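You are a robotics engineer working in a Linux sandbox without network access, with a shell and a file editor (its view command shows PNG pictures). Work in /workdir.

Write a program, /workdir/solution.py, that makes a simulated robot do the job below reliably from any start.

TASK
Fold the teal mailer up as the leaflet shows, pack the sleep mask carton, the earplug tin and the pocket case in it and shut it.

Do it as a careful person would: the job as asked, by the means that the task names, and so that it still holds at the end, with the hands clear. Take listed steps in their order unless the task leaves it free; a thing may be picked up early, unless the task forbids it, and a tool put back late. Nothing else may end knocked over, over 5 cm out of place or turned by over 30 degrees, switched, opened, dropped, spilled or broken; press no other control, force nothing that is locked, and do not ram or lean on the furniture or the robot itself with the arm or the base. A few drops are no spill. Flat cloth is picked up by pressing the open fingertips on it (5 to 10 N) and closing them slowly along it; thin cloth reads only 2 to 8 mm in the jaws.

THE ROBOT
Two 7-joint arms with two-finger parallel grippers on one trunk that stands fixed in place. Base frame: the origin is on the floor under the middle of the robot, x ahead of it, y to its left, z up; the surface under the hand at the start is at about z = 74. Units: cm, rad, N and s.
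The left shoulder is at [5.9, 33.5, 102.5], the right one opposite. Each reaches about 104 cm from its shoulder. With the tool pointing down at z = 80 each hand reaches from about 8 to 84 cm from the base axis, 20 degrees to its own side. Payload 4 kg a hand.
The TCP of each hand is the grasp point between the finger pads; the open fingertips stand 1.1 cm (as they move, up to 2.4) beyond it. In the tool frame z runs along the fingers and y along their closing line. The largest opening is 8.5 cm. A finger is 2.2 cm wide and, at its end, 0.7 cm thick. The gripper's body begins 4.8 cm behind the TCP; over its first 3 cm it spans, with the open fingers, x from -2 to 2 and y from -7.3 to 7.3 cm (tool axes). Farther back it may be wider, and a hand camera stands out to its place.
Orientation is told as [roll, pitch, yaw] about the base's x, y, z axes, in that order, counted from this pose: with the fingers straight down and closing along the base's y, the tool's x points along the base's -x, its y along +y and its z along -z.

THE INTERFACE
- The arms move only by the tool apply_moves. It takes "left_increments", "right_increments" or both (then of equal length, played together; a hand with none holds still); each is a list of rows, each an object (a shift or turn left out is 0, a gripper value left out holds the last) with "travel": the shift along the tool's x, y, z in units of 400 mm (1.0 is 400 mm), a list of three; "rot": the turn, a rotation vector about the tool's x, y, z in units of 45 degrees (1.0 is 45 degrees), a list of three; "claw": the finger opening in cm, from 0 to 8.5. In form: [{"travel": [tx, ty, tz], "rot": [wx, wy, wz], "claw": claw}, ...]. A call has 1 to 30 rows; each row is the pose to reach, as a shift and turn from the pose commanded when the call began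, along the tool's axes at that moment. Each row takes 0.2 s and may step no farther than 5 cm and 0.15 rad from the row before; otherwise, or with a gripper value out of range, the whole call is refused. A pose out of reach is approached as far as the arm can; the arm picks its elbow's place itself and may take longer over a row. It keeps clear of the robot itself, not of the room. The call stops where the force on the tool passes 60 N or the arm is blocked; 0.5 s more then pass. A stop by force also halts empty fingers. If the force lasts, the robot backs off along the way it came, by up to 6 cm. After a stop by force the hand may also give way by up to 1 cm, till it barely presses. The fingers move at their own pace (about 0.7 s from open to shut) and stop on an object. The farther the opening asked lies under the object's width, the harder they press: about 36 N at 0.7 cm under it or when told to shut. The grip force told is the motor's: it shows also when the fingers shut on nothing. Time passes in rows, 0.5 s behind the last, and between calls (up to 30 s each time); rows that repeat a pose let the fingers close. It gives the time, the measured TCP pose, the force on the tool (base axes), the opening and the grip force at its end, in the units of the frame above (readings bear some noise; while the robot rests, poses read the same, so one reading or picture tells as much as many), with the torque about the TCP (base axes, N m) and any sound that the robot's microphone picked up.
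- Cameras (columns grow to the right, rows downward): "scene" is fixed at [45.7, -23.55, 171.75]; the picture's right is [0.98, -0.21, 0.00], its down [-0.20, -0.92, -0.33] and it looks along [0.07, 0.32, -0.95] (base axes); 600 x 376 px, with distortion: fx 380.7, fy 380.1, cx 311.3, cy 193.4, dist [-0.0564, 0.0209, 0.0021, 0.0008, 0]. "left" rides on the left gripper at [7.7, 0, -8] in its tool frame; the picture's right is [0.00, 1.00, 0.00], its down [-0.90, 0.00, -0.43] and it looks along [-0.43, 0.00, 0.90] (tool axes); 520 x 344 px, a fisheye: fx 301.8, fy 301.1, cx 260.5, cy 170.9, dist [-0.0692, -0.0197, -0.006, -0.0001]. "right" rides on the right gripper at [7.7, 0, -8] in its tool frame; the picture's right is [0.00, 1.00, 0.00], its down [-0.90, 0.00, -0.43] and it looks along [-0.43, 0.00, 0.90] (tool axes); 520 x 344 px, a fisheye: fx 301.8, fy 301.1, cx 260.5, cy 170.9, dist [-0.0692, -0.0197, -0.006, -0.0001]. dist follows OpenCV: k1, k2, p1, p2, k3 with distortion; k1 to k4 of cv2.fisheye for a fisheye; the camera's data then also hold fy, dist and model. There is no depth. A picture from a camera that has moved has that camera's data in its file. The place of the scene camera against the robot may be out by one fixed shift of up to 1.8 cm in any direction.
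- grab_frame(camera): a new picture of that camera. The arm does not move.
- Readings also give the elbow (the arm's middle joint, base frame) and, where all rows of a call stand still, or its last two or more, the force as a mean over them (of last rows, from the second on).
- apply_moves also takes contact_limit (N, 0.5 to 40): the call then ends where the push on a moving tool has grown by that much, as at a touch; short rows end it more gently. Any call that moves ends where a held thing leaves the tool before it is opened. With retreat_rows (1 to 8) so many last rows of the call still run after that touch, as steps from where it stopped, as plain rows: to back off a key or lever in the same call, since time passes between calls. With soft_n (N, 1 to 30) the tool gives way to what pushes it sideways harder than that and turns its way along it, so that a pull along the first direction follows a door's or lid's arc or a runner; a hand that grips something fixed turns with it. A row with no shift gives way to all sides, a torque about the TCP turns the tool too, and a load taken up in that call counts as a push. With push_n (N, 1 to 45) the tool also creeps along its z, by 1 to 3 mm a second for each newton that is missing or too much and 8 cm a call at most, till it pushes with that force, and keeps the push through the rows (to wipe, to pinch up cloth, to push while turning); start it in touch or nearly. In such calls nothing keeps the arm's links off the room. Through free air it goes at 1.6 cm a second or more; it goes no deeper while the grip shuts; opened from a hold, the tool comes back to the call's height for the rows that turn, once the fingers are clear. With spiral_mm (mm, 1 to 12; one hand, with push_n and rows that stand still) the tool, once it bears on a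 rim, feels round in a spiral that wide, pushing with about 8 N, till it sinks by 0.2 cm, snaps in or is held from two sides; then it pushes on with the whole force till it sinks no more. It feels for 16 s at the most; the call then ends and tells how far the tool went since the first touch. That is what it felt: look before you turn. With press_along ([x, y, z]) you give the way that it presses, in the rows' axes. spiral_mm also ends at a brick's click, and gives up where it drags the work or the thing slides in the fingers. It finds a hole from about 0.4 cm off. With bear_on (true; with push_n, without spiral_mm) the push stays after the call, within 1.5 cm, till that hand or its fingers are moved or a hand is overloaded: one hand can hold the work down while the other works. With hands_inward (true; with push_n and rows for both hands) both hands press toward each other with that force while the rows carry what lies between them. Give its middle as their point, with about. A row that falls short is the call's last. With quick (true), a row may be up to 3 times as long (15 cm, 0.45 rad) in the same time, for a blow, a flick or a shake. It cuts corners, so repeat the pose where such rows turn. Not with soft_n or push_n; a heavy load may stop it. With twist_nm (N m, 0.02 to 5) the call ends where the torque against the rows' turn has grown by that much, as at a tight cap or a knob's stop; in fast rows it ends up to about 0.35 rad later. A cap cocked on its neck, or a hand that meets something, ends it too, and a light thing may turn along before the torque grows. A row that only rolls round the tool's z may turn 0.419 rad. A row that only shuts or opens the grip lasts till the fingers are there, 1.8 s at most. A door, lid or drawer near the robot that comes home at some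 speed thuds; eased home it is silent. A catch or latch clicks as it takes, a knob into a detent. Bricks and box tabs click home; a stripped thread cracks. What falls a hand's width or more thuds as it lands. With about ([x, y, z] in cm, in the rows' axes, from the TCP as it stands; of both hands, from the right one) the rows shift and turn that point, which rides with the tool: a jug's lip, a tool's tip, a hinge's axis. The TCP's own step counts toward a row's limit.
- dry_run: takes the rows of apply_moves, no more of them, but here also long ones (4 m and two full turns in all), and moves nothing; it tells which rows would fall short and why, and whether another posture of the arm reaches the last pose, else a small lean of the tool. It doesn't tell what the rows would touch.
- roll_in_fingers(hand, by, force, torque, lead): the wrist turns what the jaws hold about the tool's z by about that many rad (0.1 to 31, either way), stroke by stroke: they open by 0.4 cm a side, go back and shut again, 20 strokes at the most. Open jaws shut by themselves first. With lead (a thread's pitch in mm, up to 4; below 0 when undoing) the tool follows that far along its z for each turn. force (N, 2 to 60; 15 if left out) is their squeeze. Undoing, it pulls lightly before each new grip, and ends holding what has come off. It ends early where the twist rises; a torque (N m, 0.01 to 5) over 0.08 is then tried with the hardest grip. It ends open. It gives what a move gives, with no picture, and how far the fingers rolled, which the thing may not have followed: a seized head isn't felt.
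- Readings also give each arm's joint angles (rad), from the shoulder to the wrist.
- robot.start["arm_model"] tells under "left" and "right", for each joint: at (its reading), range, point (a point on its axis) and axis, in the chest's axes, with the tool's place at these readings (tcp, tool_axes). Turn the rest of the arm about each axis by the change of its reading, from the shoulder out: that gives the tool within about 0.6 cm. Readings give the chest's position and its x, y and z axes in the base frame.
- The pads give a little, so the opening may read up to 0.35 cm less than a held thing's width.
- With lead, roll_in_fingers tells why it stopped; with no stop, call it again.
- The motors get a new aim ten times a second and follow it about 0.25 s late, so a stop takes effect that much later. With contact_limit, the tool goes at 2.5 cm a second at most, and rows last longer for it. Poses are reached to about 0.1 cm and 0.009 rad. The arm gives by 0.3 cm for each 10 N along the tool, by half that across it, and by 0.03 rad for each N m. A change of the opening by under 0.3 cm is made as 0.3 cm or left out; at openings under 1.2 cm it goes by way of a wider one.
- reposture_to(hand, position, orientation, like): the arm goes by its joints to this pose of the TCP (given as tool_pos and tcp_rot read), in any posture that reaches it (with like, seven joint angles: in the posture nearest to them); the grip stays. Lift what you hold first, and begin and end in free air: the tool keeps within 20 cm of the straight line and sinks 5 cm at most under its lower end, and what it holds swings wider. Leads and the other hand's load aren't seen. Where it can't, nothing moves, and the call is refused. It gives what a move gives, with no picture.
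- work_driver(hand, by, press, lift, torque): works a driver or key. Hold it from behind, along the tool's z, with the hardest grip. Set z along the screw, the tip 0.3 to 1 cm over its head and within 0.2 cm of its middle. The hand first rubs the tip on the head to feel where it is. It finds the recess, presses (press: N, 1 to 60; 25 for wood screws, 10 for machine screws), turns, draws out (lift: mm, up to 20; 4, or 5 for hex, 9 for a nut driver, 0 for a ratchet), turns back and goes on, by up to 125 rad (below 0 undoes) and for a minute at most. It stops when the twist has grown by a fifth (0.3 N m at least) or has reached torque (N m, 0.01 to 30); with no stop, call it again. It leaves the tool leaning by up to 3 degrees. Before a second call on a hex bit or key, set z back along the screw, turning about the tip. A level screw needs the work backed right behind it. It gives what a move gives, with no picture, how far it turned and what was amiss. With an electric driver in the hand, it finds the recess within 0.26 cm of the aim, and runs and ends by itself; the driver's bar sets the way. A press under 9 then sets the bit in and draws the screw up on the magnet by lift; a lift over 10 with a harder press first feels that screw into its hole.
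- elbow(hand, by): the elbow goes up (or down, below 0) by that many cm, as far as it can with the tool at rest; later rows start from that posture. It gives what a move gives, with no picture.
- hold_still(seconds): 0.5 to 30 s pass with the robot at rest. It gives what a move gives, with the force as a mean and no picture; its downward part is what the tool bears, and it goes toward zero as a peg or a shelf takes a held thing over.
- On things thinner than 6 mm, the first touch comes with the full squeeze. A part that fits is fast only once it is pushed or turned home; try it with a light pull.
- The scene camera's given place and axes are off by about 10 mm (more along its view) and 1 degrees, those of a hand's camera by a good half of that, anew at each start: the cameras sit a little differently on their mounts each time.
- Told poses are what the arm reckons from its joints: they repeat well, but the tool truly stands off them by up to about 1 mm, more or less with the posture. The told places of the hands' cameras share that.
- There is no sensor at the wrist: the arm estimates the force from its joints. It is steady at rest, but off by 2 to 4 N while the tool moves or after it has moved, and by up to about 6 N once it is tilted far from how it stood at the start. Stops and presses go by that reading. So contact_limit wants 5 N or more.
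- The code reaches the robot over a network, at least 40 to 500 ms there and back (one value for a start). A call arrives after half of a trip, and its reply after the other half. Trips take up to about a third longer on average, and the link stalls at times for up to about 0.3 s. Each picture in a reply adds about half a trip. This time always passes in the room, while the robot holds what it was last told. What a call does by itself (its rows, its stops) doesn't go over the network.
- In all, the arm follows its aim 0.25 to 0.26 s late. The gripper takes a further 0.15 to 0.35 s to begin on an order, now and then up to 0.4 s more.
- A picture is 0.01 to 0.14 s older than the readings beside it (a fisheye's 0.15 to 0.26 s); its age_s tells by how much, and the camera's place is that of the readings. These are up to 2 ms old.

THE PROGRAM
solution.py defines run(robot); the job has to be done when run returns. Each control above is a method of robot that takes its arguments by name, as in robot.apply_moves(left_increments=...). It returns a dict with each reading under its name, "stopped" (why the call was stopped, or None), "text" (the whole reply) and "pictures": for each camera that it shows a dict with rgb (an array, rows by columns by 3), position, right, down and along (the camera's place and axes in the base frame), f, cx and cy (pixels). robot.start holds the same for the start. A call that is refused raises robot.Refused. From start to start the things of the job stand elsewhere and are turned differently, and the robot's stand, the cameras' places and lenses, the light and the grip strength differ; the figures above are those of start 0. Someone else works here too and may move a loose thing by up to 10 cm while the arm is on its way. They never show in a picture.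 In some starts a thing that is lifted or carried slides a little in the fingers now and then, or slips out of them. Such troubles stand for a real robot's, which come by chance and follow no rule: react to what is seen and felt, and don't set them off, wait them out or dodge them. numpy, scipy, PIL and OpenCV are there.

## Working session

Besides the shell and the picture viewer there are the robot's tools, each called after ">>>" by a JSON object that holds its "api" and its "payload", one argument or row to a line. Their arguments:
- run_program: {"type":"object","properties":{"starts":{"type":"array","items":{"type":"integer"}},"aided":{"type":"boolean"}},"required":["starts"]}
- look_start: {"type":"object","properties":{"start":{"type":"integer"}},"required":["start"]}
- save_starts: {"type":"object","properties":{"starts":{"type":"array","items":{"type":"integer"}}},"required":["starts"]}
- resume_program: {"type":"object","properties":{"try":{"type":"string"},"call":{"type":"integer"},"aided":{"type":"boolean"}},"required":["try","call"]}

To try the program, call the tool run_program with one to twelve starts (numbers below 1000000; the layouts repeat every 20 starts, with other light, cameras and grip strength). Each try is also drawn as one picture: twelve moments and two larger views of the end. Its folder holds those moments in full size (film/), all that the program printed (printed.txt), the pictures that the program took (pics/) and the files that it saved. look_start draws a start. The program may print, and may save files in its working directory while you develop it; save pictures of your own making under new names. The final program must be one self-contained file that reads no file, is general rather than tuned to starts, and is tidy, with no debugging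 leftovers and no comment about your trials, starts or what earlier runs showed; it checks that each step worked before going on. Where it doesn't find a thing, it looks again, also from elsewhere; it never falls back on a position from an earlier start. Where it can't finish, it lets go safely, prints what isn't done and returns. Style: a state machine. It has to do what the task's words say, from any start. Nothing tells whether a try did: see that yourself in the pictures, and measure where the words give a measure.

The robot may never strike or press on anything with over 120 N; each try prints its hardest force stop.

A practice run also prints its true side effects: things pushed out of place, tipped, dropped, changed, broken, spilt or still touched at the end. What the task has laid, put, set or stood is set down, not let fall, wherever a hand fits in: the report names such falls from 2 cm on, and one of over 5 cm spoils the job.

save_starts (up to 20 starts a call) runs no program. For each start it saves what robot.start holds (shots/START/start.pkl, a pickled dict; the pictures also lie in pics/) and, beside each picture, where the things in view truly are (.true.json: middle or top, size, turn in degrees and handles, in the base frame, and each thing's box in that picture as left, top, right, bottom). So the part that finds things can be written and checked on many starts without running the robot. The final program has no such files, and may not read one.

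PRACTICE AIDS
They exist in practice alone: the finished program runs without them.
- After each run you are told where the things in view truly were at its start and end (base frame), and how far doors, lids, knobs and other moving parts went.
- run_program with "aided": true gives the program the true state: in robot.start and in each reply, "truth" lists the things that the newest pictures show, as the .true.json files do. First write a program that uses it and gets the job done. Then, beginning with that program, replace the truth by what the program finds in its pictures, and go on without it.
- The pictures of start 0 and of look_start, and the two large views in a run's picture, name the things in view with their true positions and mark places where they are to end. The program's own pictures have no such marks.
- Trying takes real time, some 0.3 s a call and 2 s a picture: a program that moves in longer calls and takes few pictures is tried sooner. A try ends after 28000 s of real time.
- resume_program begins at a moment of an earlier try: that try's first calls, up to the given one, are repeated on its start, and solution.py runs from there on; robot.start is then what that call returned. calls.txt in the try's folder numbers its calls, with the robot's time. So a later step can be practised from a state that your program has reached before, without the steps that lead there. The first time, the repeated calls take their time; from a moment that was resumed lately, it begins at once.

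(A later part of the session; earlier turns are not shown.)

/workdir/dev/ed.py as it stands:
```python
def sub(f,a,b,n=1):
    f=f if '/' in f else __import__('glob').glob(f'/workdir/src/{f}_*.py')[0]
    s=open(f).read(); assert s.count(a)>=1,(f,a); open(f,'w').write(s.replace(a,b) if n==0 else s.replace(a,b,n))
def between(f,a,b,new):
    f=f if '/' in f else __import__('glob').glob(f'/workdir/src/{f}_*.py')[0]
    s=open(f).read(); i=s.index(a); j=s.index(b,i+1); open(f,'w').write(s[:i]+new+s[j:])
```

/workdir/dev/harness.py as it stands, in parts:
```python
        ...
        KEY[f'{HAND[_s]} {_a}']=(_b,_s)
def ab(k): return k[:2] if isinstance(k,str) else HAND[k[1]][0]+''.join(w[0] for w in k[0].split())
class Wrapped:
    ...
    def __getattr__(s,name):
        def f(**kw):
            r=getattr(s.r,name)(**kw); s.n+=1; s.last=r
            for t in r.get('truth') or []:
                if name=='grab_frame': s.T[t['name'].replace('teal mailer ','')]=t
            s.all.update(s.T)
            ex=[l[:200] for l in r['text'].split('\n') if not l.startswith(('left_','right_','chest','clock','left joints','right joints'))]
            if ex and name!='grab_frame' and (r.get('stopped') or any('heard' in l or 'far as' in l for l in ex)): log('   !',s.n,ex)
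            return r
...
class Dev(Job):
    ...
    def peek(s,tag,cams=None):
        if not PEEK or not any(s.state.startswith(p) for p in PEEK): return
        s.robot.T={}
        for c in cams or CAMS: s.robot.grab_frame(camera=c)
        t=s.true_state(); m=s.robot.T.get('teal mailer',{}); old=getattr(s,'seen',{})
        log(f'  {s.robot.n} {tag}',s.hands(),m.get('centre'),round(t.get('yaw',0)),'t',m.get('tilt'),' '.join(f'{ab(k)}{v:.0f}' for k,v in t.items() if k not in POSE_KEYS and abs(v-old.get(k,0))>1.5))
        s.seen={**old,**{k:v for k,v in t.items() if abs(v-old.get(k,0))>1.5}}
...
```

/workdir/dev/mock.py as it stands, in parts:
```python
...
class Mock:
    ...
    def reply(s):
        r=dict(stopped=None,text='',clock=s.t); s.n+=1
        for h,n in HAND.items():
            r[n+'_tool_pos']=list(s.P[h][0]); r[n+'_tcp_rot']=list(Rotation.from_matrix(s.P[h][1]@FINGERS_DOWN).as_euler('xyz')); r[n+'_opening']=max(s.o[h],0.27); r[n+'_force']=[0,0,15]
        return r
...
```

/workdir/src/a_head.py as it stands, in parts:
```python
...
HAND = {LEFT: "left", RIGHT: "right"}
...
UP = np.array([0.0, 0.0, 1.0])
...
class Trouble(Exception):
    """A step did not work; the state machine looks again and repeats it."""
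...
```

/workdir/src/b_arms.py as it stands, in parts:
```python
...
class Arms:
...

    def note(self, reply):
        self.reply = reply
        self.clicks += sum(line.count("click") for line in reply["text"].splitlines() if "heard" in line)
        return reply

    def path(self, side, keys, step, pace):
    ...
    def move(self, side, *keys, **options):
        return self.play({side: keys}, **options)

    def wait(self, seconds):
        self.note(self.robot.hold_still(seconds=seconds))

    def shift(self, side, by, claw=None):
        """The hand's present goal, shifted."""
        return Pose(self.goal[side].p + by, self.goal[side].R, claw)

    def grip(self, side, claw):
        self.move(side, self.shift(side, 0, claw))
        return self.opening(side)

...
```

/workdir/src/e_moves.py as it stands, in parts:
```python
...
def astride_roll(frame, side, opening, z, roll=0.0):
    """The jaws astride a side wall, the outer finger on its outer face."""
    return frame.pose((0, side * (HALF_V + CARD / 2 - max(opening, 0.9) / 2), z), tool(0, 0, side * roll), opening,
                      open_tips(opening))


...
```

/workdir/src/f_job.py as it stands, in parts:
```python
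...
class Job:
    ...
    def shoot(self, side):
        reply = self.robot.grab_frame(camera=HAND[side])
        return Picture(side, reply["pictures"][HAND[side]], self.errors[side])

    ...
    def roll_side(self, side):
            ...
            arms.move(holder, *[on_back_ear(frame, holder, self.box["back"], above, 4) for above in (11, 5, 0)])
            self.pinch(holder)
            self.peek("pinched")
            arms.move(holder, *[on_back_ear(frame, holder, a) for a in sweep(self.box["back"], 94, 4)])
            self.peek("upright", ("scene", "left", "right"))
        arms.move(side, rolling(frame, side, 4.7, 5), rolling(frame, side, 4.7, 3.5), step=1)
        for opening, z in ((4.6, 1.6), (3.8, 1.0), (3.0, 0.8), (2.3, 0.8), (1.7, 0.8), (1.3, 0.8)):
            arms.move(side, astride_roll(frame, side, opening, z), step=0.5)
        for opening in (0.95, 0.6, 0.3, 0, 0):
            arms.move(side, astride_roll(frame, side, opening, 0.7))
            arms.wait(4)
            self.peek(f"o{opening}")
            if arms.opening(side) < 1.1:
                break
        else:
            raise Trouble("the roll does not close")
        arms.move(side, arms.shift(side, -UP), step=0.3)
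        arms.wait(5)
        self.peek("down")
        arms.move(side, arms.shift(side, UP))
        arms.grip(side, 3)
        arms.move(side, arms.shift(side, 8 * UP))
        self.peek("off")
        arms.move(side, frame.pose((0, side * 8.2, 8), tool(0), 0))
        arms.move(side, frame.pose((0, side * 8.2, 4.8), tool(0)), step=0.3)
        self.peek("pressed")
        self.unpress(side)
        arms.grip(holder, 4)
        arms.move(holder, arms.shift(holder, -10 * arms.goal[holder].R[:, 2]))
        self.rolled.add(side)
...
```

```bash
cd /workdir; dev/lg | cut -c1-260
```

```text
runs/071_start6
resume /workdir/runs/067_start6/ckpt0138.pkl 0.0
138 == roll_right_side t=374
  146 half |l[-5.7  3.3  3.1] F[ 2.  1. -0.] o0.32 |r[-0.  -7.4  6.3] F[-0. -2.  4.] o5.12 [45.1, 26.6, 74.2] 1 t 0 rs60 ri34 ro90 rfe90 rbe100 lo4
  153 pinched |l[4.1 8.6 4.1] F[ 1. -1.  1.] o0.27 |r[-0.  -7.4  6.2] F[-1. -3.  4.] o5.12 [45.2, 26.7, 74.1] 1 t 0 lbe90 ri36
  157 upright |l[2.6 8.7 3.1] F[3. 3. 4.] o0.27 |r[ 0.  -7.5  6.1] F[ 0. -2.  2.] o5.03 [45.1, 26.7, 74.1] 1 t 0 rs63 ri34 rbe90
  168 o0.95 |l[2.6 8.5 3.1] F[ 2. -1.  6.] o0.32 |r[ 0.1 -8.5  0.9] F[-1.  1.  4.] o1.21 [45.3, 26.5, 74.1] 2 t 0 ri108 rs70 ba90
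  172 o0.6 |l[2.6 8.5 3.1] F[ 2. -0.  7.] o0.32 |r[ 0.  -8.5  0.9] F[1. 0. 4.] o0.95 [45.3, 26.5, 74.1] 2 t 0 
   ! 174 ['heard: click, click']
  176 down |l[2.6 8.6 3.1] F[ 2. -0.  6.] o0.32 |r[ 0.1 -8.5  0.4] F[-1. -4. 12.] o0.95 [45.3, 26.5, 74.1] 2 t 0 ri100 rs80
  181 off |l[2.6 8.5 3.1] F[ 2. -0.  7.] o0.27 |r[ 0.  -8.5  8.7] F[ 2. -1. -3.] o2.96 [45.2, 26.5, 74.2] 2 t 0 
  185 pressed |l[2.6 8.6 3.1] F[2. 0. 5.] o0.27 |r[ 0.  -8.1  6.5] F[-4. -7. 24.] o0.00 [45.3, 26.5, 74.1] 2 t 0 rs94 ri86
  191 look [45.2 26.5  2.3] err [-0.1 -0.   0.3] sup 0.79 li 2/0 ro 88/90 ri 92/86
192 == roll_left_side t=459
  198 look [44.8 13.9 -0.2] err [-0.2 -0.1 -0.2] sup 0.73 
  206 half |l[-0.   7.5  6.2] F[0. 1. 5.] o5.00 |r[-5.6 -2.5  3.3] F[ 1. -3.  1.] o0.27 [45.1, 13.9, 74.1] 0 t 0 ls82 li11 lo90 lfe90 lbe90
  217 o0.95 |l[0.  8.5 0.8] F[1. 0. 3.] o1.04 |r[-5.6 -2.4  3.2] F[ 2. -0.  1.] o0.32 [45.0, 14.1, 74.1] 0 t 0 li110 ls69 ba88
  221 down |l[0.1 8.4 0.3] F[ 0.  2. 12.] o1.09 |r[-5.6 -2.4  3.2] F[ 3. -1.  0.] o0.32 [45.1, 14.0, 74.1] 0 t 0 
  226 off |l[0.  8.5 8.8] F[1. 1. 1.] o3.04 |r[-5.6 -2.5  3.2] F[ 2. -5.  1.] o0.27 [45.1, 14.0, 74.2] 0 t 0 
  230 pressed |l[0.1 8.1 6.7] F[-5.  4. 45.] o0.00 |r[-5.6 -2.5  3.2] F[ 4. -3. -0.] o0.27 [45.1, 14.0, 74.1] 0 t 0 
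  236 look [44.9 14.   0. ] err [-0.1 -0.   0. ] sup 0.84 ls 91/70 li -2/0 li 91/109 lo 89/90
237 == pack t=535
237 == fold_wings t=535
  248 look [44.7 13.9  0.2] err [-0.2 -0.   0.2] sup 0.85 lw 85/85 li 0/1
  259 look [44.6 13.8  0. ] err [-0.2  0.   0. ] sup 0.84 rw 84/84 li 0/1
260 == shut_lid t=584
  271 creased |l[3.7 8.2 6.9] F[ 5.  1. 23.] o0.00 [44.9, 13.7, 74.1] 0 t 0 lw87 li40 tu45 rw87
  275 (58, 68) |l[3.7 8.2 6.9] F[ 5.  1. 22.] o0.00 |r[-4.  4. 10.] F[2. 1. 2.] o7.51 [44.8, 13.7, 74.1] 0 t 0 tu68 li53
  278 (58, 82) |l[3.7 8.2 6.9] F[ 5.  1. 22.] o0.00 |r[-3.6  3.9  9.6] F[ 1. -1. -1.] o7.07 [44.9, 13.6, 74.1] 0 t 0 tu80
  281 (51, 95) |l[3.7 8.2 6.9] F[ 5.  1. 22.] o0.00 |r[-2.8  3.8 10.5] F[-0. -0. -2.] o6.60 [44.9, 13.6, 74.1] 0 t 0 tu91 li46
  284 (45, 111) |l[3.7 8.1 6.9] F[ 5.  1. 22.] o0.00 |r[-1.5  3.8 11.5] F[ 3. -1.  2.] o5.76 [44.9, 13.6, 74.1] 0 t 0 tu107 li34 ba91
  287 (60, 110) |l[3.7 8.1 6.9] F[ 5.  1. 22.] o0.00 |r[-2.5  3.8  9.8] F[ 4. -2.  8.] o5.88 [44.8, 13.6, 74.1] 0 t 0 tu106 li106 li48
  290 (70, 105) |l[3.7 8.1 6.9] F[ 5.  1. 22.] o0.00 |r[-3.2  3.8  9.3] F[ 0. -5. 12.] o6.36 [44.8, 13.6, 74.1] 0 t 0 tu95 li53
   ! 292 ['stopped in row 6 (right hand): the held thing left the tool; the commanded pose is now the measured one']
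  295 shut |l[3.6 8.3 6.1] F[4. 2. 5.] o0.00 |r[-5.   3.7  6.6] F[ 1. -4.  7.] o6.12 [47.6, 12.9, 74.1] -3 t 0 ls71 tu-8 lw112 li86 li89 rw89
   ! 296 ['stopped in row 5 (right hand): the held thing left the tool; the commanded pose is now the measured one']
  301 look [46.5 12.6 -3.4] err [-0.2 -0.   0.6] sup 0.65 tu 90/12 lw 85/109 li 51/50 li 108/72
  TROUBLE 301 lid stands at 50 degrees  
304 end 656.6
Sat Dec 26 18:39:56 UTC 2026
```

View /workdir/runs/071_start6/film.png

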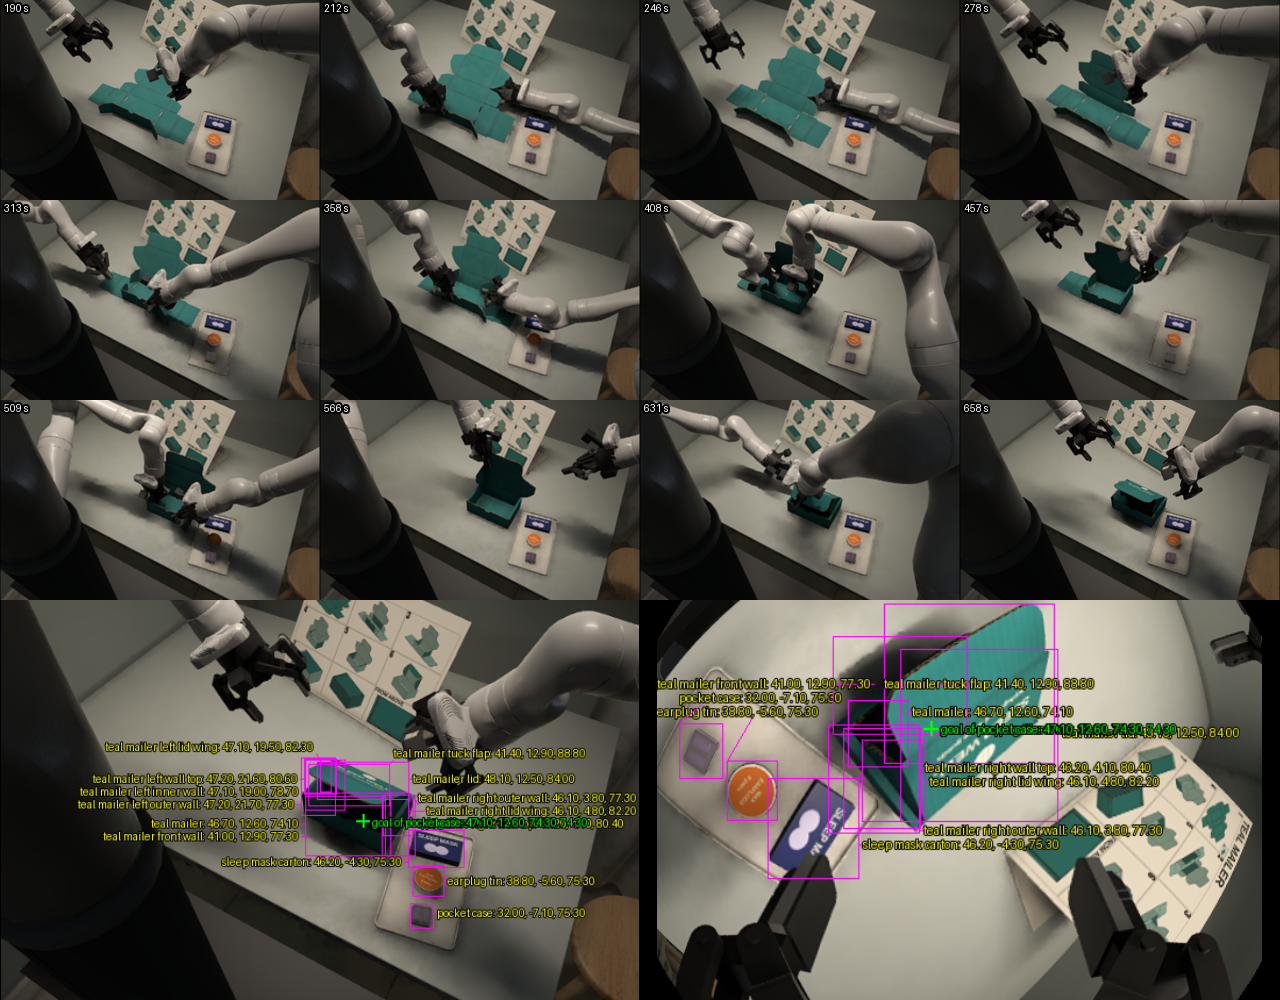

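```bash
cd /workdir; ls runs/070*/ ; grep -rl -i "click" runs/070*/ runs/071*/ | head; grep -i click runs/070*/calls.txt runs/071*/calls.txt | cut -c1-200; tail -5 runs/070*/calls.txt | cut -c1-300; grep -h "heard" runs/*/log.txt | cut -c1-120 | sort | uniq -c | sort -rn | head -20
```

```text
calls.txt
film
film.png
log.txt
pics
printed.txt
solution.py
runs/070_start6/solution.py
runs/071_start6/log.txt
runs/071_start6/solution.py
runs/071_start6/ckpt0260.pkl
runs/071_start6/ckpt0192.pkl
runs/071_start6/ckpt0237.pkl
runs/071_start6/ckpt0138.pkl
198 452.9 s grab_frame
199 454.1 s apply_moves
200 454.3 s grab_frame
201 455.9 s apply_moves
202 456.1 s grab_frame
      2    ! ['heard: click, click']
      1    ! 174 ['heard: click, click']
```

```bash
cd /workdir; cat > /tmp/e.py <<'EOF'
exec(open('/workdir/dev/ed.py').read())
between('f','        for opening in (0.95, 0.6, 0.3, 0, 0):','        arms.grip(side, 3)\n','''        clicks = arms.clicks
        for opening in (0.95, 0.6, 0.3, 0, 0):
            arms.move(side, astride_roll(frame, side, opening, 0.7))
            arms.wait(3)
            self.peek(f"o{opening}")
            if opening < 0.9 and arms.opening(side) < 1.1:
                arms.move(side, arms.shift(side, -UP), step=0.3)
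                arms.wait(4)
                self.peek("down")
                arms.move(side, arms.shift(side, UP))
            if arms.clicks > clicks:
                break
        else:
            raise Trouble("the tabs do not click home")
''')
sub('f','''        reply = self.robot.grab_frame(camera=HAND[side])
''','''        reply = self.arms.listen(self.robot.grab_frame(camera=HAND[side]))
''')
sub('b','''    def note(self, reply):
        self.reply = reply
        self.clicks += sum(line.count("click") for line in reply["text"].splitlines() if "heard" in line)
        return reply
''','''    def listen(self, reply):
        self.clicks += sum(line.count("click") for line in reply["text"].splitlines() if "heard" in line)
        return reply

    def note(self, reply):
        self.reply = self.listen(reply)
''')
sub('dev/harness.py',"if ex and name!='grab_frame' and (r.get","ex=[l for l in ex if name!='grab_frame' or 'heard' in l]\n            if ex and (r.get")
sub('dev/harness.py',"for c in cams or CAMS: s.robot.grab_frame(camera=c)","for c in cams or CAMS: s.arms.listen(s.robot.grab_frame(camera=c))")
sub('dev/harness.py',"def ab(k): return k[:2] if","def ab(k): return k[:2].upper() if")
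EOF
python3 /tmp/e.py; dev/mk "PEEK=['roll','fold_w','shut']; CAMS=('left','right')"
```

```text
(no output)
```

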